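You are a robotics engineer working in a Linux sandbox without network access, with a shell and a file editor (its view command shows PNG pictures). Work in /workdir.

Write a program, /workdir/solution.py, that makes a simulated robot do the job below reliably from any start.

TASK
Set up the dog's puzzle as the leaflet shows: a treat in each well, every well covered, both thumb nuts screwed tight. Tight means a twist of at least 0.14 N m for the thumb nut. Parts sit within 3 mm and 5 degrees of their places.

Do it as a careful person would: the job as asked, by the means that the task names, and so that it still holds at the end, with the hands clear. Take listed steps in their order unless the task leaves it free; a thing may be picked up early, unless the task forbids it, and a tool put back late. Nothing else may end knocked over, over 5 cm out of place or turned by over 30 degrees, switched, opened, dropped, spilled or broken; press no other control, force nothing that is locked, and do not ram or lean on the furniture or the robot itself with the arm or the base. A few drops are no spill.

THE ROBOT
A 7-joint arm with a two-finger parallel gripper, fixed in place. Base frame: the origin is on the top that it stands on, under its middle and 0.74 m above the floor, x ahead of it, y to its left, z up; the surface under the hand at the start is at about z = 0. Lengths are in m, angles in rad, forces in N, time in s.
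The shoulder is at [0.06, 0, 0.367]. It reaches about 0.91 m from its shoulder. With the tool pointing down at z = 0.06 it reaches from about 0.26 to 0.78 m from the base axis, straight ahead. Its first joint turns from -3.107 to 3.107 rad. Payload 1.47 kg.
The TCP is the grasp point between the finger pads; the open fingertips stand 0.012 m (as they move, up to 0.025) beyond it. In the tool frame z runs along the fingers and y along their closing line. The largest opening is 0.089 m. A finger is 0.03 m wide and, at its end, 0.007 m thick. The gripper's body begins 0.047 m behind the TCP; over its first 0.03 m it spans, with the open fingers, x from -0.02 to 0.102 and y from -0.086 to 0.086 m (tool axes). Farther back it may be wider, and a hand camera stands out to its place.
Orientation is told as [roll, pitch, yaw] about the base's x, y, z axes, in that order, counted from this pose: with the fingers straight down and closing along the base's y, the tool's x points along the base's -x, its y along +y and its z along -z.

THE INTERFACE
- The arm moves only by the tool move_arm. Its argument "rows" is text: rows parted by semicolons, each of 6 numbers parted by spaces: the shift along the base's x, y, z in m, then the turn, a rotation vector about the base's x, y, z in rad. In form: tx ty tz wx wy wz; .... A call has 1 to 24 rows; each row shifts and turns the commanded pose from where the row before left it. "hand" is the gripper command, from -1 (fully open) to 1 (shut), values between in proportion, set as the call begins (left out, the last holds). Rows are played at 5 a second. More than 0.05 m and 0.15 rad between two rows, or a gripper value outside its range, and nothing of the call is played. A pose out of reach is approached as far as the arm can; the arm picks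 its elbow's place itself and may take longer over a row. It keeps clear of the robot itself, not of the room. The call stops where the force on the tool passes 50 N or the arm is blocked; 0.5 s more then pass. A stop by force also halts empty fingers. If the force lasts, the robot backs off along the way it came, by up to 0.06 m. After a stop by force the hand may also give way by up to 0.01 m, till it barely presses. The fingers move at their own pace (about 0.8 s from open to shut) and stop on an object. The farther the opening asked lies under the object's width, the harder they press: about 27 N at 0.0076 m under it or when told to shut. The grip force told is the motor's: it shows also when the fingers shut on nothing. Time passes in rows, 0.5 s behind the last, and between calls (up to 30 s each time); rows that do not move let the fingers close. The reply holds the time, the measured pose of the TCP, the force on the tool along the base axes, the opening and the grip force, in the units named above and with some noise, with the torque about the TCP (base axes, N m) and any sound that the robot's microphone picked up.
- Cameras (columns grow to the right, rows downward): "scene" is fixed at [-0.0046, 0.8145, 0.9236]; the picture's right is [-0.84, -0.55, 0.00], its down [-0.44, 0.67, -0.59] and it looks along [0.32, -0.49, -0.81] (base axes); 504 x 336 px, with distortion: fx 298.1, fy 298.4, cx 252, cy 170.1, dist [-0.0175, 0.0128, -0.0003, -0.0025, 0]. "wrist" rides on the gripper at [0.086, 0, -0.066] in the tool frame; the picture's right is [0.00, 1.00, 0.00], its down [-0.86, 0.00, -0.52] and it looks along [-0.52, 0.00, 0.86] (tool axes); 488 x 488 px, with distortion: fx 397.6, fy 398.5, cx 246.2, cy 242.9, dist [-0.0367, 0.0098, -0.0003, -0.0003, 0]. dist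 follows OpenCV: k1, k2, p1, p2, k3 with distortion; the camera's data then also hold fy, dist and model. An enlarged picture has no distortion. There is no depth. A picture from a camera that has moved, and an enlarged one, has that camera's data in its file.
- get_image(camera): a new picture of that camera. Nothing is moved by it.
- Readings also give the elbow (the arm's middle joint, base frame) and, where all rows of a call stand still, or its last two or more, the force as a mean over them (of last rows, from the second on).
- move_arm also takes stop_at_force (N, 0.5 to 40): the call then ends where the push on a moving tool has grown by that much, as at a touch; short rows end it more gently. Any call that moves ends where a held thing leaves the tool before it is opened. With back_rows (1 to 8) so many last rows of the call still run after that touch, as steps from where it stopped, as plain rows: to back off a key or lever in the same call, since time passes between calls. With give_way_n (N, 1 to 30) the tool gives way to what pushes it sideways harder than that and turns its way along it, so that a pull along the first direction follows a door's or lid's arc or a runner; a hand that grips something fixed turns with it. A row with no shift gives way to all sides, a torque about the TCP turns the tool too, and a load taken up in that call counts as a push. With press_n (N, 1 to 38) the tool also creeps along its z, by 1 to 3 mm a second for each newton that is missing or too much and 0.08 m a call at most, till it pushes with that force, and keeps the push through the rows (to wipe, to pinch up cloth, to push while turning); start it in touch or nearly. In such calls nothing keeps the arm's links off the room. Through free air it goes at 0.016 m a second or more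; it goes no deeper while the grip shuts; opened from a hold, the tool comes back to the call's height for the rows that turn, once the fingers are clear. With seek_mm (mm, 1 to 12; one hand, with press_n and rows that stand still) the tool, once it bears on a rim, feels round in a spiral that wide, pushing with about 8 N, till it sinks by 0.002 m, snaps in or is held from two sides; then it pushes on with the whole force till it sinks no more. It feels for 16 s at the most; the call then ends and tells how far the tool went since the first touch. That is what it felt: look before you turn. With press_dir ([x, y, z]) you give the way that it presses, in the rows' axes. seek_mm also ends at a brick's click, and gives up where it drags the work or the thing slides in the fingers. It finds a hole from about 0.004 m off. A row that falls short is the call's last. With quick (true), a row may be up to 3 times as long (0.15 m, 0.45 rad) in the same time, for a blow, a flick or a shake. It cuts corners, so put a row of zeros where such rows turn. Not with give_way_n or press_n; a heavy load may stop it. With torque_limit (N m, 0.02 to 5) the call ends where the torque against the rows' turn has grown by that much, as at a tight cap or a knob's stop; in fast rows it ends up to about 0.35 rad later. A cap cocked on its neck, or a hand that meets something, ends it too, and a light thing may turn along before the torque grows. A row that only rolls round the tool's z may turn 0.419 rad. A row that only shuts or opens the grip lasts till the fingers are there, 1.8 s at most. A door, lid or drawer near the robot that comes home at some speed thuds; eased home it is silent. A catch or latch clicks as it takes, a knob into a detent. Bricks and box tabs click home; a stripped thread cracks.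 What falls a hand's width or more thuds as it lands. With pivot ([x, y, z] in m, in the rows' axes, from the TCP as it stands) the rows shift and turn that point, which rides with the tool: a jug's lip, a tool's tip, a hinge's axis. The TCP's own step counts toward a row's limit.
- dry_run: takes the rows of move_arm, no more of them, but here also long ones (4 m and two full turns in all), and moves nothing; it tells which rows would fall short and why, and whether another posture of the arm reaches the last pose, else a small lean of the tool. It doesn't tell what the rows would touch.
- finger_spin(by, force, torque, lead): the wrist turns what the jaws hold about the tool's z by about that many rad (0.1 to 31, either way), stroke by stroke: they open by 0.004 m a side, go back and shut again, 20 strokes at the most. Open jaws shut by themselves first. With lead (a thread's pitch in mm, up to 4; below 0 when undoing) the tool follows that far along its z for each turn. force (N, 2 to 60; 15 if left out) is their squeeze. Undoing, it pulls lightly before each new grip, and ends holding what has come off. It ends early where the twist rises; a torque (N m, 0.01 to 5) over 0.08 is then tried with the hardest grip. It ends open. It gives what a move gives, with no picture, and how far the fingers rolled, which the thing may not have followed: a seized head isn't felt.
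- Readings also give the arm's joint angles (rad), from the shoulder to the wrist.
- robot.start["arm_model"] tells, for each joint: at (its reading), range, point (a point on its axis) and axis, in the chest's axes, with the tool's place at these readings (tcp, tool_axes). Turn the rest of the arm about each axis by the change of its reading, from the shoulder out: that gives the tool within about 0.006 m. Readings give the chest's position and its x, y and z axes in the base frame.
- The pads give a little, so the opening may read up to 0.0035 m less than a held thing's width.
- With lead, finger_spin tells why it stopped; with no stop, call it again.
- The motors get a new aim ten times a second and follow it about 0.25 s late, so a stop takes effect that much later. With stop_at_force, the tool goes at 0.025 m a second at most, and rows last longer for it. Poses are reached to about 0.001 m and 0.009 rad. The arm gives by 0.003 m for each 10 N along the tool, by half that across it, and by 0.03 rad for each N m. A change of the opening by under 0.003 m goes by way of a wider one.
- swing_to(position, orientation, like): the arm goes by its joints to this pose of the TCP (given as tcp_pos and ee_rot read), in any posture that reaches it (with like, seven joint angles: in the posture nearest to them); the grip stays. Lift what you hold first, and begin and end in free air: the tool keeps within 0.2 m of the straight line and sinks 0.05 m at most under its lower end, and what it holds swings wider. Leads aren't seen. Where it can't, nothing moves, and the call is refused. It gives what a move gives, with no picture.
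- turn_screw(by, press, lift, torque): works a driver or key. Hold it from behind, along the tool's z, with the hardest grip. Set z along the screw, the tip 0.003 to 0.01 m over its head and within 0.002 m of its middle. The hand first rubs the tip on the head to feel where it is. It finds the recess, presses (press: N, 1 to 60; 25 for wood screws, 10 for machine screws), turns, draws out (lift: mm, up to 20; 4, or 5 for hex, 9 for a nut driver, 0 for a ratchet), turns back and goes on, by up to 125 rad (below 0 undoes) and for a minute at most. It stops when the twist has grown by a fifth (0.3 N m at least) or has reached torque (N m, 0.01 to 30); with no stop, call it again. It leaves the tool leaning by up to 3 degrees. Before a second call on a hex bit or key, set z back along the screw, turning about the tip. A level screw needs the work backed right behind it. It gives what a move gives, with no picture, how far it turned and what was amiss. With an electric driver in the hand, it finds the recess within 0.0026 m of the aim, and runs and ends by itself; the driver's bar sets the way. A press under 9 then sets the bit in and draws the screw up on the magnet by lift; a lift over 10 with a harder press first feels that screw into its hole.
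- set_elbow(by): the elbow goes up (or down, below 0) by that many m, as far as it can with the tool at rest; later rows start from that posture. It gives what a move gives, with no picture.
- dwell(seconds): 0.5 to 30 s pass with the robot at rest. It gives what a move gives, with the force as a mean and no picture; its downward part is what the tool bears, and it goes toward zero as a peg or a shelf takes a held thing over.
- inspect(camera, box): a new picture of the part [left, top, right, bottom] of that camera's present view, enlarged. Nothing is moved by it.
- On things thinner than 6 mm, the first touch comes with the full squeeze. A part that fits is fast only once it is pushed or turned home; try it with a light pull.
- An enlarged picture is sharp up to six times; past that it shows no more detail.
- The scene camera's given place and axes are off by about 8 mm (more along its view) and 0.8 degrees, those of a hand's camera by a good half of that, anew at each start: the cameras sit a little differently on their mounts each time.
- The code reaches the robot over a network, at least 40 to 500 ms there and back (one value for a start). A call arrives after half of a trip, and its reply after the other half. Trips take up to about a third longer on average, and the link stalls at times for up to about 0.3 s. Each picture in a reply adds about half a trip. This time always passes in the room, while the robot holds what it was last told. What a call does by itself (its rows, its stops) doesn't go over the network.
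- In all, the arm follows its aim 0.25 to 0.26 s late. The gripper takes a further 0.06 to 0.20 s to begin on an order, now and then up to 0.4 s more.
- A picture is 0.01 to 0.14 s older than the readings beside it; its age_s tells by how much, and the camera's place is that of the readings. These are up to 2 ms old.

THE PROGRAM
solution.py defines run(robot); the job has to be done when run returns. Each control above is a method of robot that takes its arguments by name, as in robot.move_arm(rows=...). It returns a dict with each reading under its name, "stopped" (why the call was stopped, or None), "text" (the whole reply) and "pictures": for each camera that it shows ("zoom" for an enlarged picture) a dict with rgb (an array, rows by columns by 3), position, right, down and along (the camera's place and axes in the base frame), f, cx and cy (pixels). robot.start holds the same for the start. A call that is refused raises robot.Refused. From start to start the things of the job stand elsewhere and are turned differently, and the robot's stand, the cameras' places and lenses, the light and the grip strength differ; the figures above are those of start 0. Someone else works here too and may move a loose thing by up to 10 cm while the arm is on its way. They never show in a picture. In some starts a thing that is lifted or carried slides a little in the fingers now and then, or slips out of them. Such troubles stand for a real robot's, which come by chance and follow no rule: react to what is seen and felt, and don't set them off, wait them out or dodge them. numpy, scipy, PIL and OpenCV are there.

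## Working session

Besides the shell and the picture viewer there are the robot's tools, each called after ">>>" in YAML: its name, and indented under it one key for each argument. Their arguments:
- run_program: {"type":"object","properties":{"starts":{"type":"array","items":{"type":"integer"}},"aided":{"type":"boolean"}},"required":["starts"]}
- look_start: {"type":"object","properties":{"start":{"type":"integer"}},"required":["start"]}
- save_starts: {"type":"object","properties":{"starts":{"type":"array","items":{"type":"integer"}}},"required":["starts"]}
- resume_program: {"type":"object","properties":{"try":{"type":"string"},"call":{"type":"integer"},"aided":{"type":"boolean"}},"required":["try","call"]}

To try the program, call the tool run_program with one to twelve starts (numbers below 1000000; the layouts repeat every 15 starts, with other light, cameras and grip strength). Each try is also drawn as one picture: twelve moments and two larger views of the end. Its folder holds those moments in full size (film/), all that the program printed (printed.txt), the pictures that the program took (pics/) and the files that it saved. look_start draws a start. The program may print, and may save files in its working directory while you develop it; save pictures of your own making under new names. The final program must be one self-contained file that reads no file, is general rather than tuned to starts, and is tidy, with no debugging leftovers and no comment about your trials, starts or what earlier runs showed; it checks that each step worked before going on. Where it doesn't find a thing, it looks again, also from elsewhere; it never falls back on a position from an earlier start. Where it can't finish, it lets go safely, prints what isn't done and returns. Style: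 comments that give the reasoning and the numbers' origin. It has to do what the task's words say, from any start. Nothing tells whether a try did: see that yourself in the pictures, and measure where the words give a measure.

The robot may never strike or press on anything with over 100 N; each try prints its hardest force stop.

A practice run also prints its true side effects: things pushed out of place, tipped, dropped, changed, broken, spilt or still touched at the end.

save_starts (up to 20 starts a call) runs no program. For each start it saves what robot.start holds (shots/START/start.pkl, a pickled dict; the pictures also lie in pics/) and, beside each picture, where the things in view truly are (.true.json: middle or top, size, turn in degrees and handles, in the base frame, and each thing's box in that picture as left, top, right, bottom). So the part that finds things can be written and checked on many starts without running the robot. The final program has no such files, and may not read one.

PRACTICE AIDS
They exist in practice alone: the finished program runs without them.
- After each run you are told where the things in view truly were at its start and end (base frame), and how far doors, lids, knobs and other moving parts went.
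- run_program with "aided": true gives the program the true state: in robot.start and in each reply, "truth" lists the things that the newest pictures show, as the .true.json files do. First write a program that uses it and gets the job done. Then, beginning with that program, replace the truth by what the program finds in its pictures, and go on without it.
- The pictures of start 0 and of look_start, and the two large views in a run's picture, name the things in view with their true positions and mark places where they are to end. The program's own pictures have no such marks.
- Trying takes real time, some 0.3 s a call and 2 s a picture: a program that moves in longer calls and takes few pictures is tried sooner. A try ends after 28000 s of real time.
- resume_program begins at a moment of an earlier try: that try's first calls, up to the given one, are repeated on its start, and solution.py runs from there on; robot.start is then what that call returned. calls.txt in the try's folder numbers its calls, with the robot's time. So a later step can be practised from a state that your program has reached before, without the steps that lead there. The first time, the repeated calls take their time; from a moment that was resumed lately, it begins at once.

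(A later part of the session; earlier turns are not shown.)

```bash
cd /workdir && cat src/5_job.py
```

```text
# -------------------------------------------------------------------------------------- job
FINGER_ROOM = 0.016  # the fingers open by this much more than the handle is wide
NUT_GAP = 0.030 + FINGER_ROOM
TIGHT = 0.2  # N m: the task's 0.14, and twice the noise of the torque's reading


def grip_pose(kind, yaw, tip, lean=0.0):
    """The tool's pose in a part's frame, with the fingers' lowest corners at the height tip."""
    tool = tool_pose((0, 0, 0), yaw, lean)
    reach = tip_reach(kind.width(tool))
    corner = moved(tool, (-np.sign(lean) * FINGER_HALF, 0, reach))
    # Leaning pads cover more of the handle when it lies nearer to their lowest corner.
    anchor = moved(tool, (-1.2 * FINGER_HALF * np.clip(lean, -0.5, 0.5), 0, reach))
    tool[:3, 3] = -anchor[0], -anchor[1], tip - corner[2]
    return tool


def setting_lean(kind, grip):
    """The tool's lean for setting down a part held by this grip, and the tilt that the part then keeps.

    Beyond these leans the camera, or the box on the hand's other side, would meet the table.
    """
    up = grip[2, :3]
    if abs(up[1]) > 0.7:
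        return 0.0, np.pi / 2
    wanted = wrap(np.arctan2(up[0], -up[2]) - 0.15, np.pi if kind is TREAT else 2 * np.pi) + 0.15
    lean = np.clip(wanted, -0.6, 0.9)
    return lean, abs(wanted - lean)


def righting_grips(thing):
    """The costs and poses of the grips on a fallen part; those that can stand it upright cost least."""
    kind = thing.kind
    middle = (0, 0, np.vstack(kind.base or kind.handle)[:, 2].max() / 2)
    closings = [pose(middle, yaw) for yaw in np.linspace(0, 2 * np.pi, 24 if kind.round else 4, endpoint=False)]
    if kind is TREAT:  # it can also be taken by its flat faces
        closings += [pose(middle, roll=side * np.pi / 2) for side in (-1, 1)]
    for closing, lean in itertools.product(closings, 0.15 * np.arange(-20, 22)):
        grip = closing @ tool_pose((0, 0, 0), 0, lean)
        tool = thing.pose @ grip
        slant, roll = tilt_of(tool @ DOWN), abs(tool[2, 1])
        if slant > 0.9 or roll > 0.5 or kind.width(grip) > FULL_GAP - 0.02:
            continue
        last_lean, tilt = setting_lean(kind, grip)
        # A shallower grip leaves more room under the fingertips.
        for short in (0, 0.004, 0.009, 0.014)[:2 if kind.base else 4]:
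            if tilt_of(grip @ DOWN) < FROM_BELOW:
                choice = grip_pose(kind, yaw_of(closing), kind.handle_foot + 0.003 + short, lean)
            else:
                choice = backed(grip, tip_reach(kind.width(grip)) - 0.006 + short)
            # A treat that sticks out of a well is taken by that end.
            for shift in (0, -0.012, 0.012)[:3 if kind is TREAT else 1]:
                shifted_grip = pose((shift, 0, 0)) @ choice
                if bite(kind, shifted_grip) > 0.004:
                    yield (abs(last_lean) + 3 * tilt + 0.3 * slant + 3 * roll + 150 * (short + abs(shift)),
                           shifted_grip)


def bite(kind, grip):
    """How far the widest places of a part reach in between the pads, on the worse side."""
    corners = moved(inverse(grip), kind.taken_by(grip))
    depths = np.minimum(tip_reach(kind.width(grip)) - corners[:, 2], FINGER_HALF + 0.006 - np.abs(corners[:, 0]))
    return min(depths[across > across.max() - 0.0007].max() for across in (corners[:, 1], -corners[:, 1]))


def lowest_tip(tool, gap):
    return moved(tool, np.vstack(finger_solids(gap)))[:, 2].min()


def stand_off(tool):
    """Where the hand waits before a grip, with the fingertips well over the handle."""
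    return raised(backed(tool, 0.03), 0.015)


def usable(tool):
    return within_reach(tool) and abs(swivel_of(tool)) < MOST_SWIVEL


def cramped(tool, spare=0.025):
    """The arm meets its own column once the back of the hand is within 0.2 m of its axis."""
    return radius_of(backed(tool, 0.247)[:3, 3]) < 0.2 + spare


def variants(kind, target):
    """The poses in which a part is equally right at its place."""
    step = kind.symmetry or np.pi / 6
    return [target @ pose(yaw=turn) for turn in np.arange(0, 2 * np.pi - 0.01, step)]


def way_in(slot):
    """The pose, in the board's frame, at which the hand lets go of a slot's part."""
    if slot.kind is TREAT:  # the fingers do not fit into a well, so they stop just over its rim
        return raised(slot.pose, DECK + 0.0015 - TREAT.tip - WELL_FLOOR)
    if slot.kind is SLIDER:  # it only goes in where the channel has no lips
        return pose((0, CHANNEL_Y, DECK))
    return slot.pose


def in_place(slot):
    """Whether a part lies at its slot, with a third of the task's 3 mm and 5 degrees to spare."""
    if slot.kind is BLOCK:  # its gap holds it
        return True
    if slot.kind is TREAT:  # it is in its well in any case, so the job does not wait for it
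        return apart(slot.lying, slot.pose) < 0.002 or slot.draws > 1
    if slot.kind is NUT:
        return slot.lying[2, 3] < STUD_SHOULDER + 0.003
    turn = wrap(yaw_of(slot.lying) - yaw_of(slot.pose), slot.kind.symmetry)
    return apart(slot.lying, slot.pose) < 0.002 and abs(turn) < np.radians(3.3)


def cluttered(view, thing, tool, gap):
    """The share of the ground under the fingertips that is not bare table, such as the tray."""
    across = (-gap / 2 - 0.009, -gap / 2, gap / 2, gap / 2 + 0.009)
    tips = moved(tool, cuboid(np.linspace(-0.017, 0.017, 5), across, [tip_reach(gap)]))
    bare = view.table | view.paint(thing.kind.solids, thing.pose, 3)
    return 1 - view.read(bare, view.project(tips * (1, 1, 0)), True).mean()


def leading_edges(thing, way):
    """Places on an upright part's upper faces that lie far out that way, but short of the bevelled rims."""
    faces = [moved(thing.pose, solid[solid[:, 2] == solid[:, 2].max()]) for solid in thing.kind.solids]
    for share, skew in itertools.product((0.7, 0.8), (0.2, -0.2)):
        places = np.vstack([face.mean(axis=0) + share * (face - face.mean(axis=0)) for face in faces])
        yield places[np.argmax(places @ moved(pose(yaw=skew), way))]


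def opening(thing, grip):
    """The gap with which the fingers go round a part; less for one that may have fallen into a corner."""
    return thing.kind.width(grip) + FINGER_ROOM / (1 + thing.fallen)


class Job:
    def __init__(self, robot):
        self.robot = robot
        self.arm = Arm(robot)
        self.scene = Scene(robot, self.arm)

    # Choosing grips

    def room(self, tool, hand, obstacles):
        """The room round the hand at a grip and on its way there; below zero if unusable."""
        if not (usable(tool) and usable(stand_off(tool))):
            return -1.0
        return min(obstacles.clearance(tool, hand), obstacles.clearance(stand_off(tool), hand))

    def placings(self, kind, grip, slot):
        """The costs and poses, in the board's frame, of the ways to fit a part held by this grip."""
        scene = self.scene
        obstacles = scene.obstacles()
        hand = hand_points(kind.width(grip) + FINGER_ROOM)
        choices = []
        for target in variants(kind, way_in(slot)):
            tool = scene.board @ target @ grip
            room = self.room(tool, hand, obstacles)
            if room > 0:
                choices.append((swivel_of(tool) ** 2 + 100 * max(0, 0.01 - room), target))
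        return sorted(choices, key=lambda choice: choice[0])

    def grips(self, thing, slot, view):
        """The grips for a part, best first, each with whether it can be fitted in that grip.

        A part too far off or too near the stand for an upright grip is taken at a lean, to be
        set down at a better place.
        """
        kind, obstacles = thing.kind, self.scene.obstacles(thing)
        quarter = np.arange(4) * np.pi / 2
        around = np.arange(24) * np.pi / 12

        def ranked(choices):
            ranks = []
            for cost, grip in choices:
                tool, gap = thing.pose @ grip, opening(thing, grip)
                room = self.room(tool, hand_points(gap), obstacles)
                if room > 0.0025 * thing.fallen and not cramped(tool):
                    cost += 0.3 * swivel_of(tool) ** 2 + 200 * max(0, 0.01 - room)
                    ranks.append((cost + (0 if thing.fallen else 4 * cluttered(view, thing, tool, gap)), grip))
            return sorted(ranks, key=lambda rank: rank[0])

        if thing.fallen:
            yield from ((grip, False) for _, grip in ranked(righting_grips(thing))[:20])
            return
        yaws = around if kind.round else quarter[::2]
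        if kind is COVER:
            yaws = np.pi + np.linspace(-1.2, 1.2, 9)  # so that the camera sees its eye in the hand
        ranks = []
        for cost, grip in ranked([(0, grip_pose(kind, yaw, kind.tip)) for yaw in yaws]):
            ranks += [(cost + 0.3 * more, grip) for more, _ in self.placings(kind, grip, slot)[:1]]
        for _, grip in sorted(ranks, key=lambda rank: rank[0])[:3]:
            yield grip, True
        for lean in (0, 0.15, 0.3, 0.45, 0.6, 0.65, 0.75, 0.9):
            choices = [(0, grip_pose(kind, yaw, max(kind.handle_foot + 0.003, kind.tip - lean / 100), side * lean))
                       for yaw in (around if kind.round else quarter) for side in {np.sign(lean), -np.sign(lean)}]
            for _, grip in ranked(choices)[:3]:
                yield grip, False

    # Taking and setting down

    def reach_for(self, thing, slot, view):
        """Brings the open hand over a part; gives the grip, and whether it is one to fit it in."""
        arm, scene = self.arm, self.scene
        obstacles = scene.obstacles()
        for afresh in (False, True):
            if afresh:  # at the edge of the reach, the elbow's place decides
                arm.unwind(obstacles, scene.hand())
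            for grip, final in self.grips(thing, slot, view):
                tool, gap = thing.pose @ grip, opening(thing, grip)
                if (not any(np.allclose(grip, failed) for failed in thing.failed)
                        and arm.travel(stand_off(tool), obstacles, scene.hand(gap), [tool, stand_off(tool)], gap)):
                    return grip, final
        thing.failed = ()
        if thing.fallen or thing.tries > 1:
            self.nudge(thing)
        raise Setback(f"the {thing.kind.name} cannot be reached")

    def pick(self, thing, slot, view):
        """Takes a part up; tells whether the grip is one to fit it in."""
        arm, scene, kind = self.arm, self.scene, thing.kind
        grip, final = self.reach_for(thing, slot, view)
        gap = opening(thing, grip)
        note("grip", kind.name, grip, final)
        if not thing.fallen and not scene.measure(thing, [view, scene.picture()], last=True):
            thing.fallen = thing.tries > 1  # on its side, it may have looked upright in one view
            raise Setback(f"the {kind.name} has been moved")
        tool = thing.pose @ grip
        thing.failed += (grip,)
        if kind is TREAT and not thing.fallen and cluttered(view, thing, tool, gap) > 0.1:
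            tool = raised(tool, max(0, TRAY_RIM + 0.0015 - lowest_tip(tool, gap)))
        arm.line(stand_off(tool))
        if arm.touch(tool, step=0.003):
            # The tray's rim may stop a finger a little early, which leaves grip enough.
            short = np.linalg.norm(arm.aim[:3, 3] - tool[:3, 3])
            arm.line(backed(arm.aim, 0.002))
            if short > 0.004:
                arm.line(stand_off(tool))
                raise Setback(f"the fingers met something over the {kind.name}")
        arm.grip(0)
        note("closed", arm.gap, kind.width(grip), arm.reply["grasp_force"], arm.reply["wrist_force"])
        # The pads give by up to 3.5 mm.
        if not -0.006 < arm.gap - kind.width(grip) < 0.003:
            self.let_go(gap)
            raise Setback(f"the fingers missed the {kind.name}")
        scene.loose.remove(thing)
        scene.held = Thing(kind, inverse(arm.tool) @ thing.pose)
        scene.held.pose[1, 3] = inverse(grip)[1, 3]  # the closing fingers centre it
        scene.taken = scene.held.pose
        self.check_hold(arm.line(stand_off(tool), 0.012))
        return final and not arm.turned_over

    def nudge(self, thing):
        """Draws a part that no grip fits along under the shut fingers.

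        A treat goes into the well that it leans in and is pressed flat; all else goes towards
        more room, or in from the edge of the reach.
        """
        arm, scene = self.arm, self.scene
        corners = moved(thing.pose, thing.kind.corners)
        top = corners[corners[:, 2] > corners[:, 2].max() - 0.002].mean(axis=0)
        way = min(moved(scene.board, [(x, y, 0) for x, y in WELLS]) - top, key=np.linalg.norm) * (1, 1, 0)
        into_well = thing.kind is TREAT and np.linalg.norm(way) < 0.035
        others, hand = scene.obstacles(thing), hand_points(0)

        def merit(way):  # the room for the part, and for the hand ahead of it
            return (others.distance(top[None] + way) + others.distance(top[None] + 2 * way + (0, 0, 0.06))
                    - max(0, radius_of(top + way) - 0.7))

        if not into_well:
            way = sorted(disc(0.03, 0, corners=12), key=merit)[-1 - (thing.tries + 1) % 3]
        holds = [top] if thing.fallen else [top, *leading_edges(thing, way)]
        # If there is room, the hand is upright with the fingertips' long side along the way.
        turns = sorted(np.arange(24) * np.pi / 12, key=lambda turn: abs(np.sin(turn)))
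        for lean, hold, turn in itertools.product((0, 0.4, 0.7, 1.0), holds, turns):
            tool = tool_pose(hold, np.arctan2(way[1], way[0]) + turn, lean)
            tool = tool @ pose((np.sign(lean) * FINGER_HALF, 0, -tip_reach(0)))
            start, end = raised(tool, 0.006), pose(way) @ raised(tool, 0.006)
            if (all(self.room(at, hand, others) > 0 and not cramped(at) for at in (start, end))
                    and scene.obstacles().clearance(start, hand) > -0.003  # the part itself needs no margin
                    and arm.travel(stand_off(tool), scene.obstacles(), hand, [start, tool, end], 0.0)):
                if arm.touch(start, 2.0, 0.003) or arm.touch(raised(tool, -0.006), 2.0, 0.002):
                    arm.drag(way)
                if into_well:
                    arm.touch(raised(arm.aim, DECK - 0.002 - lowest_tip(arm.aim, 0)), 6.0, 0.002)
                note("nudged", hold, way, lean, turn, arm.tool[:3, 3] - tool[:3, 3], arm.reply["stopped"])
                arm.back_off(stand_off(arm.aim))
                arm.grip(0.04)
                return

    def check_hold(self, stopped=None):
        """It is a setback if the last move was cut short, or if the part has left the fingers."""
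        if stopped or self.dropped():
            raise Setback(stopped or "the part has slipped out of the fingers")

    def dropped(self):
        return self.scene.held is not None and self.arm.gap < 0.006  # no handle is that thin

    def let_go(self, gap=None):
        """Opens the fingers and draws the hand back."""
< truncated lines 299-368 >
...e Stuck(f"no {slot.kind.name} was found")
        # What has fallen may lie in the way of the others.
        thing = min(things, key=lambda thing: (
            not thing.fallen, thing.tries // 2 + apart(thing.pose, scene.board) - thing.match))
        for _ in range(5):
            thing, view = scene.examine(thing)
            if thing.fallen and scene.fell_into_well(thing):
                raise Setback("the treat has fallen into a well")
            if self.pick(thing, slot, view):
                return
            thing = self.set_down()
        raise Setback(f"no grip was found to fit the {slot.kind.name} in")

    # Fitting

    def bring(self, slot, height, targets=None):
        """Brings the held part to that height over its way in; gives its pose and the tool's at the bottom."""
        arm, scene = self.arm, self.scene
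        for _ in range(3):
            grip = inverse(scene.held.pose)
            for target in targets or [target for _, target in self.placings(slot.kind, grip, slot)]:
                tool = scene.board @ target @ grip
                # The way there passes over the knobs, which stand 0.031 m over the deck.
                if arm.travel(raised(tool, height + 0.03), scene.obstacles(), scene.hand(), [tool],
                              rolling=slot.kind is NUT):
                    break
            else:
                raise Setback(f"the place of the {slot.name} cannot be reached")
            for _ in range(2):  # once from above, and again from close by
                self.check_hold()
                view = scene.picture()
                if not scene.measure_held(view):
                    raise Setback(f"the {slot.kind.name} is not in the hand as it was taken")
                if not scene.track_board(view):
                    break
                tool = scene.board @ target @ inverse(scene.held.pose)
                if tilt_of(tool @ DOWN) > {NUT: 0.04, TREAT: 0.25}.get(slot.kind, 0.08):
                    raise Setback(f"the {slot.kind.name} has turned in the fingers")
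                if arm.touch(raised(tool, height), step=0.005):
                    self.check_hold(arm.line(raised(tool, height + 0.03)))
                    raise Setback(f"the {slot.kind.name} met something over the board")
            else:
                return target, tool
            scene.follow_board()
        raise Setback("the board is not where it was")

    def lower(self, tool):
        """Lowers the held part till it bears; gives how far it then is over where it should be."""
        self.arm.touch(raised(tool, -0.003))
        note("lowered", self.arm.tool[:3, 3] - tool[:3, 3], self.arm.reply["wrist_force"], self.arm.reply["stopped"])
        self.check_hold()
        return self.arm.tool[2, 3] - tool[2, 3]

    def put_treat(self, slot):
        target, tool = self.bring(slot, 0.02)
        if self.arm.touch(tool, step=0.002) and self.arm.aim[2, 3] > tool[2, 3] + 0.003:
            self.check_hold(self.arm.line(raised(tool, 0.04)))
            raise Setback("the treat met the rim of its well")
        self.check_hold()
        slot.lying = raised(target, WELL_FLOOR - target[2, 3])
        self.let_go(self.arm.gap + 0.008)

    def centre(self, slot):
        """Draws a treat that has landed aside to the middle of its well; the shut fingertips fit in there."""
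        arm, scene = self.arm, self.scene
        slot.draws += 1
        tool = min((scene.board @ slot.lying @ grip_pose(TREAT, yaw, TREAT.height) for yaw in (0, np.pi)),
                   key=lambda tool: np.linalg.norm(turn_between(arm.aim, tool)))
        way = scene.board[:3, :2] @ (slot.pose - slot.lying)[:2, 3]
        if usable(tool) and arm.travel(stand_off(tool), scene.obstacles(), scene.hand(0), [tool], 0.0):
            if not arm.touch(raised(tool, 0.003), step=0.003) and arm.touch(raised(tool, -0.003), 2.0):
                arm.drag(way)
                slot.lying = pose(slot.pose[:3, 3], yaw_of(slot.lying))
            arm.back_off(stand_off(arm.aim))
            arm.grip(0.04)

    def put_lid(self, slot):
        """Lays a slider or the block into the channel, or a cover's eye over its stud."""
        height = (STUD_TOP if slot.kind is COVER else RAIL) - DECK + 0.003
        target, tool = self.bring(slot, height)
        # There is about a millimetre of play. Where it bears on a rim, try all round in steps of less than that.
        for aside in np.vstack([np.zeros(3), disc(0.0007, 0, corners=4), disc(0.0012, 0, corners=8)]):
            trial = pose(self.scene.board[:3, :3] @ aside) @ tool
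            if any(aside):
                self.check_hold(self.arm.follow([raised(self.arm.aim, 0.002), raised(trial, height)]))
            if self.lower(trial) < 0.0035:
                slot.lying = target
                self.let_go()
                return
        self.check_hold(self.arm.line(raised(tool, height + 0.03)))
        raise Setback(f"the {slot.name} does not go into its place")

    def push(self, slot):
        """Pushes a lid to its slot with one open finger, which leaves it free to follow its guide."""
        arm, scene, kind = self.arm, self.scene, slot.kind
        way = slot.pose[:3, 3] - slot.lying[:3, 3]
        along = slot.pose[:3, 1 if kind is COVER else 0]  # a cover swings, the others slide
        way = along * (way @ along)
        obstacles, choices = scene.obstacles(), []
        for side, skew in itertools.product((-1, 1), (0, -0.25, 0.25, -0.5, 0.5)):
            grip = grip_pose(kind, (0 if kind is COVER else np.pi / 2) + (side < 0) * np.pi + skew, kind.tip)
            gap = kind.width(grip) + FINGER_ROOM
            start = scene.board @ slot.lying @ grip
            slack = FINGER_ROOM / 2 / np.cos(skew)
            end = pose(scene.board[:3, :3] @ (way + slack * along * np.sign(way @ along))) @ start
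            hand = hand_points(gap)
            if self.room(start, hand, obstacles) > 0 and self.room(end, hand, scene.fixtures()) > 0:
                choices.append((swivel_of(start) ** 2 + 8 * abs(skew), start, end, gap))
        for _, start, end, gap in sorted(choices, key=lambda choice: choice[0]):
            if arm.travel(stand_off(start), obstacles, scene.hand(gap), [start, end], gap):
                break
        else:
            raise Setback(f"the {slot.name} cannot be reached")
        if not arm.touch(start, step=0.004):
            arm.touch(end, 4.0, 0.003)
            left = inverse(scene.board)[:3, :3] @ (end[:3, 3] - arm.tool[:3, 3])
            note("pushed", way, left, arm.reply["wrist_force"], arm.reply["stopped"])
            if left @ way < way @ way:
                slot.lying = pose(way - along * (left @ along)) @ slot.lying
            arm.line(pose((start[:3, 3] - end[:3, 3]) / apart(start, end) * 0.004) @ arm.aim)
        arm.back_off(stand_off(arm.aim))

    def stroke(self, slot):
        """The widest clear stroke round a stud: the tool's first pose in the board's frame, and the turn."""
        scene = self.scene
        polar = to_polar(scene.board @ slot.pose @ grip_pose(NUT, 0, NUT.tip))
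        obstacles, hand = scene.obstacles(slot), hand_points(NUT_GAP)
        runs = [[]]
        widest = 2.0 if polar[1] < FOLDED else 2.5  # an elbow that is aside shifts the last joint's range
        for swivel in np.arange(widest, -widest - 0.01, -0.1):  # clockwise from above, as a nut is screwed on
            tool = from_polar([*polar[:3], swivel, 0, 0])
            if obstacles.clearance(tool, hand) > 0.002:
                runs[-1].append(tool)
            else:
                runs.append([])
        run = max(runs, key=len)
        if len(run) < 6:
            raise Setback(f"there is no room to turn the {slot.name}")
        # Up to half a turn, finger_spin makes one stroke from where the hand is.
        run = run[max(0, len(run) - 29) // 2:][:29]
        return inverse(scene.board) @ run[0], 0.1 * (len(run) - 1)

    def catch_thread(self, slot, turn):
        """Turns the held nut on its stud under a light push; tells whether it then resists a light pull."""
        arm, stud = self.arm, self.scene.board @ slot.pose
        arm.rub([stud @ pose(yaw=-angle) @ inverse(stud) @ arm.aim for angle in np.linspace(0, turn, 14)])
        self.check_hold()
        return arm.touch(raised(arm.aim, 0.004), 2.0)

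    def put_nut(self, slot):
        """Sets a nut on its stud and screws it on; it is not let go of before the thread holds it."""
        scene = self.scene
        start, turn = self.stroke(slot)
        target = pose(slot.pose[:3, 3], yaw_of(start @ scene.held.pose))
        for _ in range(3):
            _, tool = self.bring(slot, STUD_TOP - STUD_SHOULDER + 0.003, [target])
            if abs(scene.held.pose[0, 3]) > 0.0015:
                raise Setback("the thumb nut is off the axis that the hand turns about")
            height = self.lower(tool)
            if self.catch_thread(slot, turn / 2):
                slot.lying, scene.held = raised(slot.pose, height - PITCH * turn / (4 * np.pi)), None
                self.screw(slot, turn / 2)
                return
            note("not caught")
        raise Setback(f"the {slot.name} does not catch its thread")

    def screw(self, slot, begun=0.0):
        """Turns a nut stroke by stroke till its twist has risen; the hand may have begun the first by so much."""
        arm, scene = self.arm, self.scene
        start, turn = self.stroke(slot)
        height = slot.lying[2, 3] - STUD_SHOULDER
        if not begun:
            tool = raised(scene.board @ start, height)
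            if not arm.travel(stand_off(tool), scene.obstacles(slot), scene.hand(NUT_GAP), [tool], NUT_GAP, True):
                raise Setback(f"the {slot.name} cannot be reached")
            if arm.touch(tool, step=0.004):
                arm.line(stand_off(tool))
                raise Setback(f"the fingers met something over the {slot.name}")
        # The thread is good for six turns; eight are allowed.
        for angle in [max(0.1, turn - begun)] + [turn] * int(16 * np.pi / turn):
            reply = arm.take(self.robot.finger_spin(by=angle, force=15, torque=TIGHT, lead=1000 * PITCH))
            height = max(0, height - PITCH * reply["fingers rolled"] / (2 * np.pi))
            slot.lying = raised(slot.pose, height)
            note("spin", reply["fingers rolled"], reply["strokes"], arm.gap, height, inverse(scene.board @ slot.pose)[:3] @ arm.tool[:, 3], reply["stopped"])
            if arm.aside:  # the elbow creeps up during a stroke
                arm.lower_elbow()
            if reply["stopped"] or arm.gap < NUT_GAP - 0.01:
                break
            dragged = apart(arm.tool, scene.board @ start) > 0.0025
            arm.follow(polar_path([arm.polar, to_polar(raised(scene.board @ start, height))]))
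            if dragged and scene.track_board(scene.picture()):  # a stroke off the axis drags the board
                arm.line(raised(scene.board @ start, height))
        slot.tight = "rose to the torque" in (reply["stopped"] or "")
        self.let_go(NUT_GAP)

    def check(self, slot):
        """Looks at a part that has been put on the board, and sets it right if need be."""
        scene = self.scene
        sides = [0.0, 1.3, -1.3]
        for _ in range(8):
            view = scene.picture()
            if not scene.track_board(view):
                scene.follow_board()
            elif scene.measure_fitted(slot, view):
                if in_place(slot) and (slot.kind is not NUT or slot.tight):
                    slot.done = True
                    return
                {TREAT: self.centre, NUT: self.screw}.get(slot.kind, self.push)(slot)
                continue
            if not sides:
                scene.loose.append(Thing(slot.kind, scene.board @ slot.lying, fallen=True))
                slot.lying = None
                raise Setback(f"the {slot.name} is not where it was put")
            scene.look_at(moved(scene.board, slot.lying[:3, 3]), 0.2, sides.pop(0), 0.45)
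        raise Setback(f"the {slot.name} does not come to its place")

    # The whole job

    def fill(self, slot):
        if slot.lying is None:
            self.fetch(slot)
            {TREAT: self.put_treat, NUT: self.put_nut}.get(slot.kind, self.put_lid)(slot)
        if not slot.done:
            self.check(slot)

    def review(self):
        """A look over the whole board; what is not clearly in place there is checked again."""
        scene = self.scene
        view = scene.follow_board(0.3)
        for slot in scene.slots:
            if slot.kind is not TREAT and not (scene.measure_fitted(slot, view) and in_place(slot)):
                slot.done = False

    def recover(self):
        """Frees the hand after a setback, and marks where a part has slipped out of it."""
        arm, scene = self.arm, self.scene
        if self.dropped():
            place = (arm.tool @ scene.held.pose)[:2, 3]
            scene.loose.append(Thing(scene.held.kind, pose((*place, 0)), fallen=True))
            scene.held = None
            arm.grip(0.04)
        elif scene.held:
            self.set_down()

    def persist(self, step, *arguments):
        """Tries a step till it works; later attempts also take ways on which the wrist turns over."""
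        arm = self.arm
        for attempt in range(12):
            arm.choosy = attempt < 3
            if attempt % 6 == 0:
                arm.missed.clear()
            try:
                if attempt > 2 and (folded(arm.aim) or cramped(arm.aim)):  # the arm may be in its own way
                    arm.lower_elbow()
                self.recover()
                return step(*arguments)
            except (*SETBACKS, self.robot.Refused) as setback:
                note("setback", str(setback))
                print(f"Setback: {setback}.")
                reason = setback
        raise Stuck(reason)

    def fill_all(self):
        for slot in self.scene.slots:
            if not slot.done:
                self.persist(self.fill, slot)

    def do(self):
        self.scene.explore()
        self.fill_all()
        self.persist(self.review)
        self.fill_all()

    def withdraw(self):
        """Leaves the hand empty and well over the table."""
        arm = self.arm
        with contextlib.suppress(Stuck):
            self.persist(lambda: None)
        if self.scene.held:  # no bare place can be reached, so it is laid on what is below
            with contextlib.suppress(Setback):
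                arm.touch(raised(arm.aim, -arm.aim[2, 3]), step=0.004)
            self.let_go()
        arm.back_off(raised(arm.aim, max(0, TRAVEL + 0.03 - arm.aim[2, 3])))


def run(robot):
    job = Job(robot)
    try:
        job.do()
        print("The puzzle is set up.")
    except Exception as reason:  # whatever the cause, the hand is freed and what is left is told
        print(f"Stopped: {reason}. Not done:", ", ".join(slot.name for slot in job.scene.slots if not slot.done))
    job.withdraw()
```

```bash
cd /workdir && cat dev/t_final.py dev/t_lower.py dev/t_end.py; for r in 057 058; do python3 dev/t_lower.py $r | tail -14; done
```

```text
exec(open('dev/lib.py').read())
import os
for r in sys.argv[1:]:
  for d in sorted(glob.glob(f'runs/{r}*')):
    if not os.path.exists(d+'/log.pkl'): continue
    L=pickle.load(open(d+'/log.pkl','rb')); N=L['notes']
    sp=[e for e in L['log'] if e['call']=='finger_spin']
    runs=[];tot=0
    for e in sp:
        tot+=e['reply']['fingers rolled']
        if e['reply']['stopped']: runs.append((round(tot/6.283,1),'T' if 'rose to the torque' in e['reply']['stopped'] else e['reply']['stopped'][:60])); tot=0
    tr={}
    for n in N:
        if n[1]=='fitted' and 'treat' in n[2]: tr[n[2]]=(round(1000*np.linalg.norm(n[3][:2,3]),1),n[4]['share'])
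    snd=[(e['n'],e['reply']['text'][e['reply']['text'].find('ound'):][:50]) for e in L['log'] if 'ound' in e['reply'].get('text','') and e['call']!='dry_run' and re.search('[Ss]ound',e['reply']['text'])] if 0 else ''
    f=max(np.linalg.norm(e['reply']['wrist_force']) for e in L['log'] if 'wrist_force' in e['reply'])
    print(d[14:],runs,'treats',len(tr),float(max([v[0] for v in tr.values()]+[0])),'maxF %.0f'%f)
    del L
exec(open('dev/lib.py').read())
import collections,os
C=collections.defaultdict(list)
for r in sys.argv[1:]:
  for d in sorted(glob.glob(f'runs/{r}*')):
    if not os.path.exists(d+'/log.pkl'): continue
    N=pickle.load(open(d+'/log.pkl','rb'))['notes']; kind=None; run=[]
    for n in N+[[0,'end']]:
        if n[1]=='lowered': run.append(round(1000*n[2][2],1))
        else:
            if run:
                C[kind].append(len(run))
                if len(run)>2: print(d[5:],n[0],kind,[float(x) for x in run])
            run=[]
            if n[1]=='held': kind=n[2]
for k,v in C.items(): print(k,sorted(collections.Counter(v).items()))
# offsets of the true end positions from the leaflet's places; reads "start: x y yaw ; ..." lines
import sys, re, numpy as np
for line in open(sys.argv[1]):
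    name, rest = line.split(':', 1)
    items = [i.split() for i in rest.split(';')]
    bx, by, byaw = map(float, items[0][1:4]); a = np.radians(byaw)
    R = np.array([[np.cos(a), -np.sin(a)], [np.sin(a), np.cos(a)]])
    want = {'s': [(-.068, -.043), (.068, -.043)], 'b': [(0, -.043)], 'c': [(-.065, .042), (.065, .042)], 'n': [(-.105, .042), (.105, .042)]}
    out = []
    for k, x, y, yaw in items[1:]:
        p = R.T @ (float(x) - bx, float(y) - by)
        d = min(np.linalg.norm(p - w) for w in want[k])
        t = 0 if k == 'n' else abs((float(yaw) - byaw + 90) % 180 - 90)
        out.append((d * 1000, t))
    out = np.array(out)
    print(name, len(out), 'parts; worst %.1f mm, %.0f deg' % tuple(out.max(0)), np.round(out[:, 0], 1).tolist())
057_start354 245 bone block [10.8, 11.0, 10.7, 11.4, 1.1]
057_start355 269 bone block [10.5, 9.8, 10.0, 11.8, 0.7]
057_start356 300 bone block [10.3, 9.6, 10.2, 11.5, 0.9]
057_start359 213 slider [11.2, 11.0, 12.1, 1.1]
057_start360 228 slider [11.1, 11.2, 10.9, 11.3, 10.9, 10.9, 11.2, 0.1]
057_start360 265 slider [10.9, 11.2, 10.9, -0.0]
057_start364 219 slider [11.4, 11.6, 0.7]
slider [(1, 16), (3, 1), (4, 2), (8, 1)]
bone block [(1, 7), (5, 3)]
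swing cover [(1, 20)]
thumb nut [(1, 20)]
058_start366 287 bone block [10.5, 10.6, 3.5]
058_start368 281 bone block [10.5, 10.9, 10.5, 10.5, 1.0]
058_start372 245 slider [11.8, 11.4, 12.4, 1.5]
058_start375 293 bone block [10.5, 10.6, 11.1, 0.9]
058_start377 204 slider [11.8, 11.9, 12.1, 12.1, 11.8, 11.8, 11.9, 11.6, 11.9]
058_start377 297 bone block [10.8, 11.0, 10.8, 12.3, 1.2]
058_start379 201 slider [11.2, 11.4, 11.4, 0.5]
slider [(1, 17), (2, 1), (4, 2), (9, 1)]
bone block [(1, 6), (3, 1), (4, 1), (5, 2)]
swing cover [(1, 20)]
thumb nut [(1, 20)]
```

```bash
cd /workdir && sed -n 297,372p src/5_job.py; cat dev/show.py; cat runs/059_start374/printed.txt | tail -5
```

```text
    def let_go(self, gap=None):
        """Opens the fingers and draws the hand back."""
        arm = self.arm
        arm.grip(min(FULL_GAP, arm.gap + FINGER_ROOM) if gap is None else gap)
        self.scene.held = None
        arm.back_off(stand_off(arm.aim))

    def free_places(self):
        """Bare places on the table that the upright hand reaches with ease, the roomiest first."""
        scene = self.scene
        places = np.array([around_shoulder(bearing, radius, 0) for radius in np.arange(0.3, 0.63, 0.02)
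                           for bearing in np.arange(-1.8, 1.8, 0.02 / radius)])
        obstacles = scene.obstacles()
        choices = []
        for place in places:
            for radius in (0.10, 0.08, 0.06, 0.045):
                ring = np.vstack([disc(share * radius, 0, *place[:2], 12) for share in (0.3, 0.65, 1)])
                if (np.any([view.read(view.table, view.project(ring)) for view in scene.overview], axis=0).all()
                        and obstacles.distance(ring + (0, 0, 0.02)) > 0.01):
                    choices.append((apart(pose(place), scene.board) - 6 * radius, radius, place))
                    break
        return [(radius, place) for _, radius, place in sorted(choices, key=lambda choice: choice[0])]

    def set_down(self):
        """Puts the held part on a bare place, from where it can be taken afresh."""
        arm, scene = self.arm, self.scene
        held, obstacles = scene.held, scene.obstacles()
        lean, tilt = setting_lean(held.kind, inverse(held.pose))
        rest = tool_pose((0, 0, 0), 0, lean) @ held.pose
        corners = moved(rest, held.kind.corners)
        middle = np.r_[(corners.min(axis=0) + corners.max(axis=0))[:2] / 2, corners[:, 2].min()]
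        extent = np.linalg.norm((corners - middle)[:, :2], axis=1).max()
        opened = hand_points(arm.gap + FINGER_ROOM)
        # A hand that leans far outward turns its wrist over, so such a one leans sideways.
        swivel = 1.7 if lean > 0.65 else 0.0

        def grounded(tool):
            lowest = min(moved(tool @ held.pose, held.kind.corners)[:, 2].min(), moved(tool, opened)[:, 2].min())
            return raised(tool, -lowest)

        for radius, place in self.free_places():
            if radius < extent + 0.015 + 0.02 * (tilt > 0.4):
                continue
            targets = [pose(place, yaw) @ pose(-middle) @ rest for yaw in np.arange(12) * np.pi / 6]
            if held.kind is COVER and not swivel:  # with its eye away from the robot, as it will be taken
                targets = [target for target in targets if np.cos(yaw_of(target) - bearing_of(place)) > -0.3]
            tool = grounded(min((target @ inverse(held.pose) for target in targets),
                                key=lambda tool: abs(abs(swivel_of(tool)) - swivel)))
            if (self.room(tool, opened, obstacles) > 0.002 and not cramped(tool, 0.06)
                    and arm.travel(raised(tool, 0.05), obstacles, scene.hand(), [tool])):
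                break
        else:
            raise Setback("there is no bare place to set a part down")
        scene.measure_held(scene.picture())
        tool = grounded(tool)
        self.check_hold(arm.line(raised(tool, 0.025)))
        arm.touch(raised(tool, -0.004), step=0.002)
        lying = tool @ held.pose
        thing = Thing(held.kind, pose((*lying[:2, 3], 0), yaw_of(lying)))
        if tilt > 0.4:  # from less than that, each part falls back on its foot
            thing.pose, thing.fallen = lying, True
        scene.loose.append(thing)
        self.let_go()
        return thing

    def fetch(self, slot):
        """Ends with a part for this slot in the hand, in a grip to fit it in."""
        scene = self.scene
        scene.search(slot.kind)
        things = [thing for thing in scene.loose if thing.kind is slot.kind]
        if not things:
            raise Stuck(f"no {slot.kind.name} was found")
        # What has fallen may lie in the way of the others.
        thing = min(things, key=lambda thing: (
            not thing.fallen, thing.tries // 2 + apart(thing.pose, scene.board) - thing.match))
        for _ in range(5):
"""show.py RUN [from to] [-p] : notes of a run; -p montage of pictures"""
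import sys,pickle,glob
sys.path.insert(0,'dev')
from mont import mont
exec(open('src/1_geometry.py').read()); exec(open('src/2_vision.py').read())
np.set_printoptions(precision=1,suppress=True,linewidth=200)
args=[a for a in sys.argv[1:] if not a.startswith('-')]; opts=[a for a in sys.argv[1:] if a.startswith('-')]
run=sorted(glob.glob(f'runs/{args[0]}*'),key=len)[0]
L=pickle.load(open(run+'/log.pkl','rb'))
a,b=(int(args[1]),int(args[2])) if len(args)>2 else (0,9999)
only=[o[3:].split(',') for o in opts if o.startswith('-k=')]
def fmt(x,held=False):
    if isinstance(x,np.ndarray) and x.shape==(4,4):
        r=np.degrees(Rotation.from_matrix((DOWN@x if held else x)[:3,:3]).as_euler('xyz'))
        return f'{1000*x[:3,3]}{r}'
    if isinstance(x,np.ndarray): return str(1000*x)
    if isinstance(x,dict): return f"s{x['share']}/m{x['misfit']}"+(f" d{1000*x['values']}" if '-v' in opts else '')
    if isinstance(x,list): return '['+' '.join(fmt(y) for y in x)+']'
    if isinstance(x,float): return f'{x:.4g}'
    return str(x)[:70]
if '-q' not in opts:
  for n in L['notes']:
    if a<=n[0]<=b and (not only or n[1] in only[0]): print(n[0],*[fmt(x,n[1]=='held') for x in n[1:]])
if '-c' in opts:
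    for e in L['log']:
        if a<=e['n']<=b:
            r=e['reply']; k={k:(v if k!='rows' else v.count(';')+1) for k,v in e['args'].items()}
            print(e['n'],e['call'],e['stack'][1:4],k,1000*np.array(r['tcp_pos']) if 'tcp_pos' in r else r['text'][:60],r.get('wrist_force',''),r.get('finger_gap',''),(r.get('stopped') or '')[:80])
if '-p' in opts:
    P=[(e['n'],list(e['reply']['pictures'].values())[0]['rgb']) for e in L['log'] if e['call'] in('get_image','inspect') and a<=e['n']<=b]
    cols=4 if len(P)>6 else min(3,len(P))
    mont([p[1] for p in P],cols,'my/show.png',size=380 if cols==4 else 488,labels=[p[0] for p in P])
290 Setback: the bone block does not go into its place.
The puzzle is set up.
```

```bash
cd /workdir && cat src/1_geometry.py
```

```text
"""Sets up the dog's puzzle in the order of its leaflet.

The leaflet's steps: a treat into each of the five wells; a slider in at the middle of the
channel and along to the left; the other one along to the right; the bone block between them;
a swing cover onto each stud; a thumb nut onto each stud, screwed tight.

Everything is found with the hand's camera, by fitting models of the parts to its pictures.
Lengths are in m, angles in rad and forces in N; a pose is a 4 x 4 matrix.
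"""
import contextlib
import itertools
from dataclasses import dataclass

import cv2
import numpy as np
from scipy import ndimage
from scipy.spatial.transform import Rotation


class Setback(Exception):
    """A step did not work; it can be tried again."""


class Stuck(Exception):
    """The job cannot be taken further."""


# A fit to a picture that shows too little of a thing ends in a ValueError; it is worth another look too.
SETBACKS = (Setback, ValueError)


# ------------------------------------------------------------------------------------ poses

def pose(place=(0, 0, 0), yaw=0.0, lean=0.0, roll=0.0):
    result = np.eye(4)
    result[:3, :3] = Rotation.from_euler("xyz", [roll, lean, yaw]).as_matrix()
    result[:3, 3] = place
    return result


DOWN = np.diag([-1.0, 1.0, -1.0, 1.0])  # the tool's axes when ee_rot reads zero


def tool_pose(place, yaw, lean=0.0, roll=0.0):
    """The lean is about the fingers' closing line; above zero it raises the camera's side."""
    return pose(place, yaw, lean, roll) @ DOWN


def twist(six):
    """The pose made of a shift and a rotation vector."""
    result = pose(six[:3])
    result[:3, :3] = Rotation.from_rotvec(six[3:]).as_matrix()
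    return result


def inverse(frame):
    return np.linalg.inv(frame)


def moved(frame, points):
    return np.asarray(points) @ frame[:3, :3].T + frame[:3, 3]


def raised(frame, height):
    return pose((0, 0, height)) @ frame


def backed(tool, distance):
    """The tool pose drawn back along its fingers."""
    return tool @ pose((0, 0, -distance))


def turn_between(first, second):
    return Rotation.from_matrix(second[:3, :3] @ first[:3, :3].T).as_rotvec()


def apart(first, second):
    """The horizontal distance between two poses."""
    return np.linalg.norm(first[:2, 3] - second[:2, 3])


def yaw_of(frame):
    return np.arctan2(frame[1, 0], frame[0, 0])


def tilt_of(frame):
    return np.arccos(np.clip(frame[2, 2], -1, 1))


def wrap(angle, period=2 * np.pi):
    return (angle + period / 2) % period - period / 2


# ----------------------------------------------------------------------------------- shapes
# The sizes of the board, the parts and the leaflet were measured in enlarged pictures taken
# from several sides. A solid is the convex hull of its corners.

def disc(radius, z, x=0.0, y=0.0, corners=32):
    angles = np.linspace(0, 2 * np.pi, corners, endpoint=False)
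    return np.c_[x + radius * np.cos(angles), y + radius * np.sin(angles), np.full(corners, z)]


def turned(profile, x=0.0, y=0.0, corners=32):
    """A round solid from its (radius, height) pairs."""
    return np.vstack([disc(radius, z, x, y, corners) for radius, z in profile])


def cuboid(xs, ys, zs):
    return np.array(list(itertools.product(xs, ys, zs)), float)


def plate(half_length, half_width, height):
    """A flat box; the middles of its sides are among its corners, as places to grip it."""
    return cuboid((-half_length, 0, half_length), (-half_width, 0, half_width), (0, height))


def knob(foot, top):
    return turned([(0.012, foot), (0.012, top - 0.004), (0.009, top)])


def bone(half_length, half_width, radius, waist, foot, top):
    """A bar with two round lobes at either end."""
    profile = [(radius - 0.0006, foot), (radius, foot + 0.0006), (radius, top - 0.002), (radius - 0.002, top)]
    return [cuboid((-half_length, half_length), (-waist, waist), (foot + 0.001, top - 0.0015))] + [
        turned(profile, i * half_length, j * half_width, 16) for i in (-1, 1) for j in (-1, 1)]


FROM_BELOW = 1.1  # fingers that lean further against a part no longer clear its base


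@dataclass(eq=False)
class Kind:
    """A kind of part. Its frame lies in the middle of its foot, under the place to grip."""
    name: str
    base: list        # solids that the fingers stay above
    handle: list      # solids that the fingers take
    round: bool       # whether the handle can be taken from any side
    symmetry: float   # the turn after which it looks the same; 0 for any turn
    tip: float        # the fingertips' height over its foot when it is taken for fitting
    hue: tuple        # in degrees, once the picture is balanced on the table's green
    saturation: float  # the least

    def __post_init__(self):
        self.solids = self.base + self.handle
        self.corners = np.vstack(self.solids)
        self.height = self.corners[:, 2].max()
        self.handle_foot = min(solid[:, 2].min() for solid in self.handle)

    def taken_by(self, grip):
        """The corners of what a tool posed so in its frame closes on: from below, that is its base."""
        return np.vstack(self.base if self.base and tilt_of(grip @ DOWN) > FROM_BELOW else self.handle)

    def width(self, grip):
        return np.ptp(self.taken_by(grip) @ grip[:3, 1])


# A treat is taken by its upper half, so that it hangs into the well before it is let go.
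TREAT = Kind("treat", [], bone(0.0132, 0.0046, 0.0058, 0.0058, 0, 0.016),
             False, np.pi, 0.007, (11, 30), 0.36)
# On the slider and the block the fingertips stay over the channel's lips, 10.6 mm high.
SLIDER = Kind("slider", [np.vstack([plate(0.0309, 0.027, 0.005), plate(0.0271, 0.0299, 0.005)])],
              [knob(0.005, 0.027)], True, np.pi, 0.0125, (195, 240), 0.25)
BLOCK = Kind("bone block", [plate(0.0334, 0.030, 0.009)],
             bone(0.0187, 0.0058, 0.0072, 0.007, 0.009, 0.0307), False, np.pi, 0.014, (42, 58), 0.6)
COVER_ARM = 0.065  # from the cover's knob to its eye
COVER = Kind("swing cover", [turned([(0.030, 0), (0.030, 0.007)]),
                             turned([(0.015, 0), (0.015, 0.007)], COVER_ARM),
                             cuboid((0.025, 0.058), (-0.011, 0.011), (0, 0.007))],
             [knob(0.007, 0.029)], True, 2 * np.pi, 0.011, (17, 33), 0.42)
NUT = Kind("thumb nut", [], [turned([(0.015, 0), (0.015, 0.013), (0.0125, 0.0162)])],
           True, 0, 0.003, (-15, 12), 0.36)
KINDS = (TREAT, SLIDER, BLOCK, COVER, NUT)


@dataclass(eq=False)
class Thing:
    kind: Kind
    pose: np.ndarray
    match: float = 1.0  # how well its model covered its patch of colour, 0 to 1
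    tries: int = 0      # how often the hand has set out for it
    failed: tuple = ()  # the grips that the hand could not close on it
    fallen: bool = False  # whether it may lie on top of something, or not upright


# The board's frame is on the table under its middle: x runs along the channel, to the right as
# the leaflet draws it, and y towards the studs.
BOARD_X, BOARD_Y = 0.130, 0.085
DECK = 0.0315        # the level of the wells' rims, on which all covers lie
RAIL = 0.0421        # the top of the channel's rails and lips
RAIL_BACK = -0.001   # where the rails' half of the board ends
CHANNEL_Y, CHANNEL_END, CHANNEL_HALF = -0.043, 0.100, 0.031
LIP_START, LIP_HALF = 0.034, 0.0257
WELL_RADIUS, WELL_FLOOR = 0.0243, 0.009
WELLS = [(-0.068, CHANNEL_Y), (0.0, CHANNEL_Y), (0.068, CHANNEL_Y), (-0.040, 0.042), (0.040, 0.042)]
STUDS = [(-0.105, 0.042), (0.105, 0.042)]
STUD_SHOULDER, STUD_TOP = 0.041, 0.0498
PITCH = 0.00125  # the standard one for a stud 8 mm thick

RAIL_SOLIDS = [
    cuboid((-BOARD_X, BOARD_X), (-BOARD_Y, CHANNEL_Y - CHANNEL_HALF), (DECK, RAIL)),
    cuboid((-BOARD_X, BOARD_X), (CHANNEL_Y + CHANNEL_HALF, RAIL_BACK), (DECK, RAIL)),
    cuboid((-BOARD_X, -CHANNEL_END), (-BOARD_Y, RAIL_BACK), (DECK, RAIL)),
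    cuboid((CHANNEL_END, BOARD_X), (-BOARD_Y, RAIL_BACK), (DECK, RAIL)),
] + [cuboid((i * LIP_START, i * CHANNEL_END), CHANNEL_Y + j * np.array([LIP_HALF, CHANNEL_HALF]), (DECK, RAIL))
     for i in (-1, 1) for j in (-1, 1)]
BOARD_SOLIDS = [cuboid((-BOARD_X, BOARD_X), (-BOARD_Y, BOARD_Y), (0, DECK))] + RAIL_SOLIDS + [
    turned([(0.006, DECK), (0.006, STUD_SHOULDER), (0.003, STUD_TOP)], x, y, 8) for x, y in STUDS]


def along_edges(segments, spacing):
    """Points along straight edges, with the edges' directions."""
    points, directions = [], []
    for start, end in np.asarray(segments, float):
        length = np.linalg.norm(end - start)
        count = int(np.ceil(length / spacing))
        points.append(start + np.outer((np.arange(count) + 0.5) / count, end - start))
        directions.append(np.tile((end - start) / length, (count, 1)))
    return np.vstack(points), np.vstack(directions)


def inner_edges():
    """The board's edges that show from above: the wells' rims, the rails' back and the channel."""
    segments = [((-BOARD_X, RAIL_BACK, RAIL), (BOARD_X, RAIL_BACK, RAIL))]
    for x, y in WELLS:
        rim = disc(WELL_RADIUS, DECK, x, y, 48)
        segments += zip(rim, np.roll(rim, -1, axis=0))
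    for side in (-1, 1):
        end, lips = side * CHANNEL_END, (CHANNEL_Y - LIP_HALF, CHANNEL_Y + LIP_HALF)
        segments += [[(end, y, RAIL) for y in lips]]
        segments += [((side * LIP_START, y, RAIL), (end, y, RAIL)) for y in lips]
    return along_edges(segments, 0.004)


INNER_EDGES = inner_edges()


def board_edges(eye):
    """The inner edges, and those of the outer sides that show from this place in the board's frame."""
    x, y = BOARD_X, BOARD_Y
    sides = [((-x, -y), (x, -y), RAIL), ((x, -y), (x, RAIL_BACK), RAIL), ((x, 0.012), (x, y), DECK),
             ((x, y), (-x, y), DECK), ((-x, y), (-x, 0.012), DECK), ((-x, RAIL_BACK), (-x, -y), RAIL)]
    segments = []
    for start, end, top in sides:
        along = np.subtract(end, start)
        facing = (eye[:2] - start) @ (along[1], -along[0]) / np.linalg.norm(along) / eye[2]
        # Of a side that is seen at a grazing angle, the top is lost in the stronger edge at its foot.
        levels = [top] if facing < 0 else [0] if facing < 0.15 else [0, top]
        segments += [((*start, z), (*end, z)) for z in levels]
    return [np.vstack(pair) for pair in zip(INNER_EDGES, along_edges(segments, 0.004))]


TRAY_FLOOR, TRAY_RIM = 0.004, 0.010

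# The leaflet's frame is in the middle of its front edge on the table, with y to its back. Its
# sheet leans back by 30 degrees over a flat foot; LEAFLET_SHEET has y up the sheet.
LEAFLET_HALF, LEAFLET_LENGTH, LEAFLET_DEPTH = 0.210, 0.306, 0.193
LEAFLET_SHEET = pose(roll=np.radians(60))
# In tiles, so that the sheet can be drawn into a picture even when it reaches behind the camera.
LEAFLET_TILES = [cuboid((x, x + LEAFLET_HALF / 2), (y, y + LEAFLET_LENGTH / 4), (-0.004, 0))
                 for x in LEAFLET_HALF * np.arange(-1, 1, 0.5)
                 for y in LEAFLET_LENGTH * np.arange(0, 1, 0.25)]
LEAFLET_FOOT = cuboid((-LEAFLET_HALF, LEAFLET_HALF), (0, LEAFLET_DEPTH), (0, 0.003))
LEAFLET_HULL = np.vstack([moved(LEAFLET_SHEET, np.vstack(LEAFLET_TILES)), LEAFLET_FOOT])
# Behind it is a wall, with shelves 0.125 m deep whose brackets begin 0.62 m over the table.
WALL = LEAFLET_DEPTH + 0.01
WALL_SOLIDS = [cuboid((-1.5, 1.5), (WALL, 1.0), (0, 2.0)), cuboid((-1.5, 1.5), (WALL - 0.14, WALL), (0.61, 2.0))]


@dataclass(eq=False)
class Slot:
    """A place on the board, in its frame, where the leaflet wants a part."""
    name: str
    kind: Kind
    pose: np.ndarray
    lying: np.ndarray = None  # where its part was let go of, or last seen, on the board
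    tight: bool = False       # whether a nut's twist has risen
    draws: int = 0            # how often a treat has been drawn towards the middle of its well
    done: bool = False


def leaflet_steps():
    sides = (("left", -1), ("right", 1))
    names = ("front left", "front middle", "front right", "back left", "back right")
    return ([Slot(f"treat in the {name} well", TREAT, pose((x, y, WELL_FLOOR)))
             for name, (x, y) in zip(names, WELLS)]
            + [Slot(f"{name} slider", SLIDER, pose((*WELLS[1 + side], DECK))) for name, side in sides]
            + [Slot("bone block", BLOCK, pose((*WELLS[1], DECK)))]
            + [Slot(f"{name} swing cover", COVER, pose((*well, DECK), np.pi * (side < 0)))
               for (name, side), well in zip(sides, WELLS[3:])]
            + [Slot(f"{name} thumb nut", NUT, pose((*stud, STUD_SHOULDER)))
               for (name, _), stud in zip(sides, STUDS)])


# ------------------------------------------------------------------------------ robot's shape
SHOULDER = np.array([0.06, 0.0, 0.367])
FULL_GAP = 0.0888
FINGER_HALF = 0.015
CAMERA_PLACE = np.array([0.086, 0.0, -0.066])  # in the tool's frame
CAMERA_AXIS = np.array([-0.5176, 0.0, 0.8557])
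STRAIGHT_DOWN = 0.544  # the lean at which the camera looks straight down


def tip_reach(gap):
    """How far the fingertips stand beyond the TCP, as felt by touching the table."""
    return np.interp(gap, [0, 0.022, 0.034, 0.045, 0.067, FULL_GAP],
                     [0.0246, 0.0252, 0.0247, 0.0238, 0.0196, 0.0123])


def finger_solids(gap):
    """Both fingers in the tool's frame: the thin end, the thick part and the links."""
    tip, half = tip_reach(gap), gap / 2
    steps = ((0.007, tip - 0.017, tip), (0.016, -0.030, tip - 0.017),
             (0.026, -0.047, -0.030), (0.042, -0.090, -0.047))
    return [cuboid((-FINGER_HALF, FINGER_HALF), (side * half, side * (half + thick)), (top, end))
            for side in (-1, 1) for thick, top, end in steps]


HAND_SOLIDS = [
    cuboid((-0.021, 0.021), (-0.052, 0.052), (-0.080, -0.047)),  # the body's front
    cuboid((-0.036, 0.036), (-0.052, 0.052), (-0.135, -0.080)),  # the body's back
    cuboid((-0.064, -0.036), (-0.020, 0.020), (-0.135, -0.078)),  # the box on its side
    cuboid((0.066, 0.104), (-0.014, 0.014), (-0.088, -0.047)),  # the camera
    cuboid((0.036, 0.075), (-0.006, 0.006), (-0.115, -0.075)),  # the camera's stalk
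]
STAND_SOLIDS = [
    cuboid((-0.155, 0.130), (-0.130, 0.225), (0.070, 0.100)),  # the plate under the arm
    cuboid((-0.105, 0.105), (-0.105, 0.105), (0.0, 0.070)),  # its foot
    cuboid((0.020, 0.100), (-0.040, 0.040), (0.100, 0.430)),  # the core of the arm's column
    cuboid((-0.165, -0.075), (0.125, 0.215), (0.100, 1.5)),  # the mast
]
```

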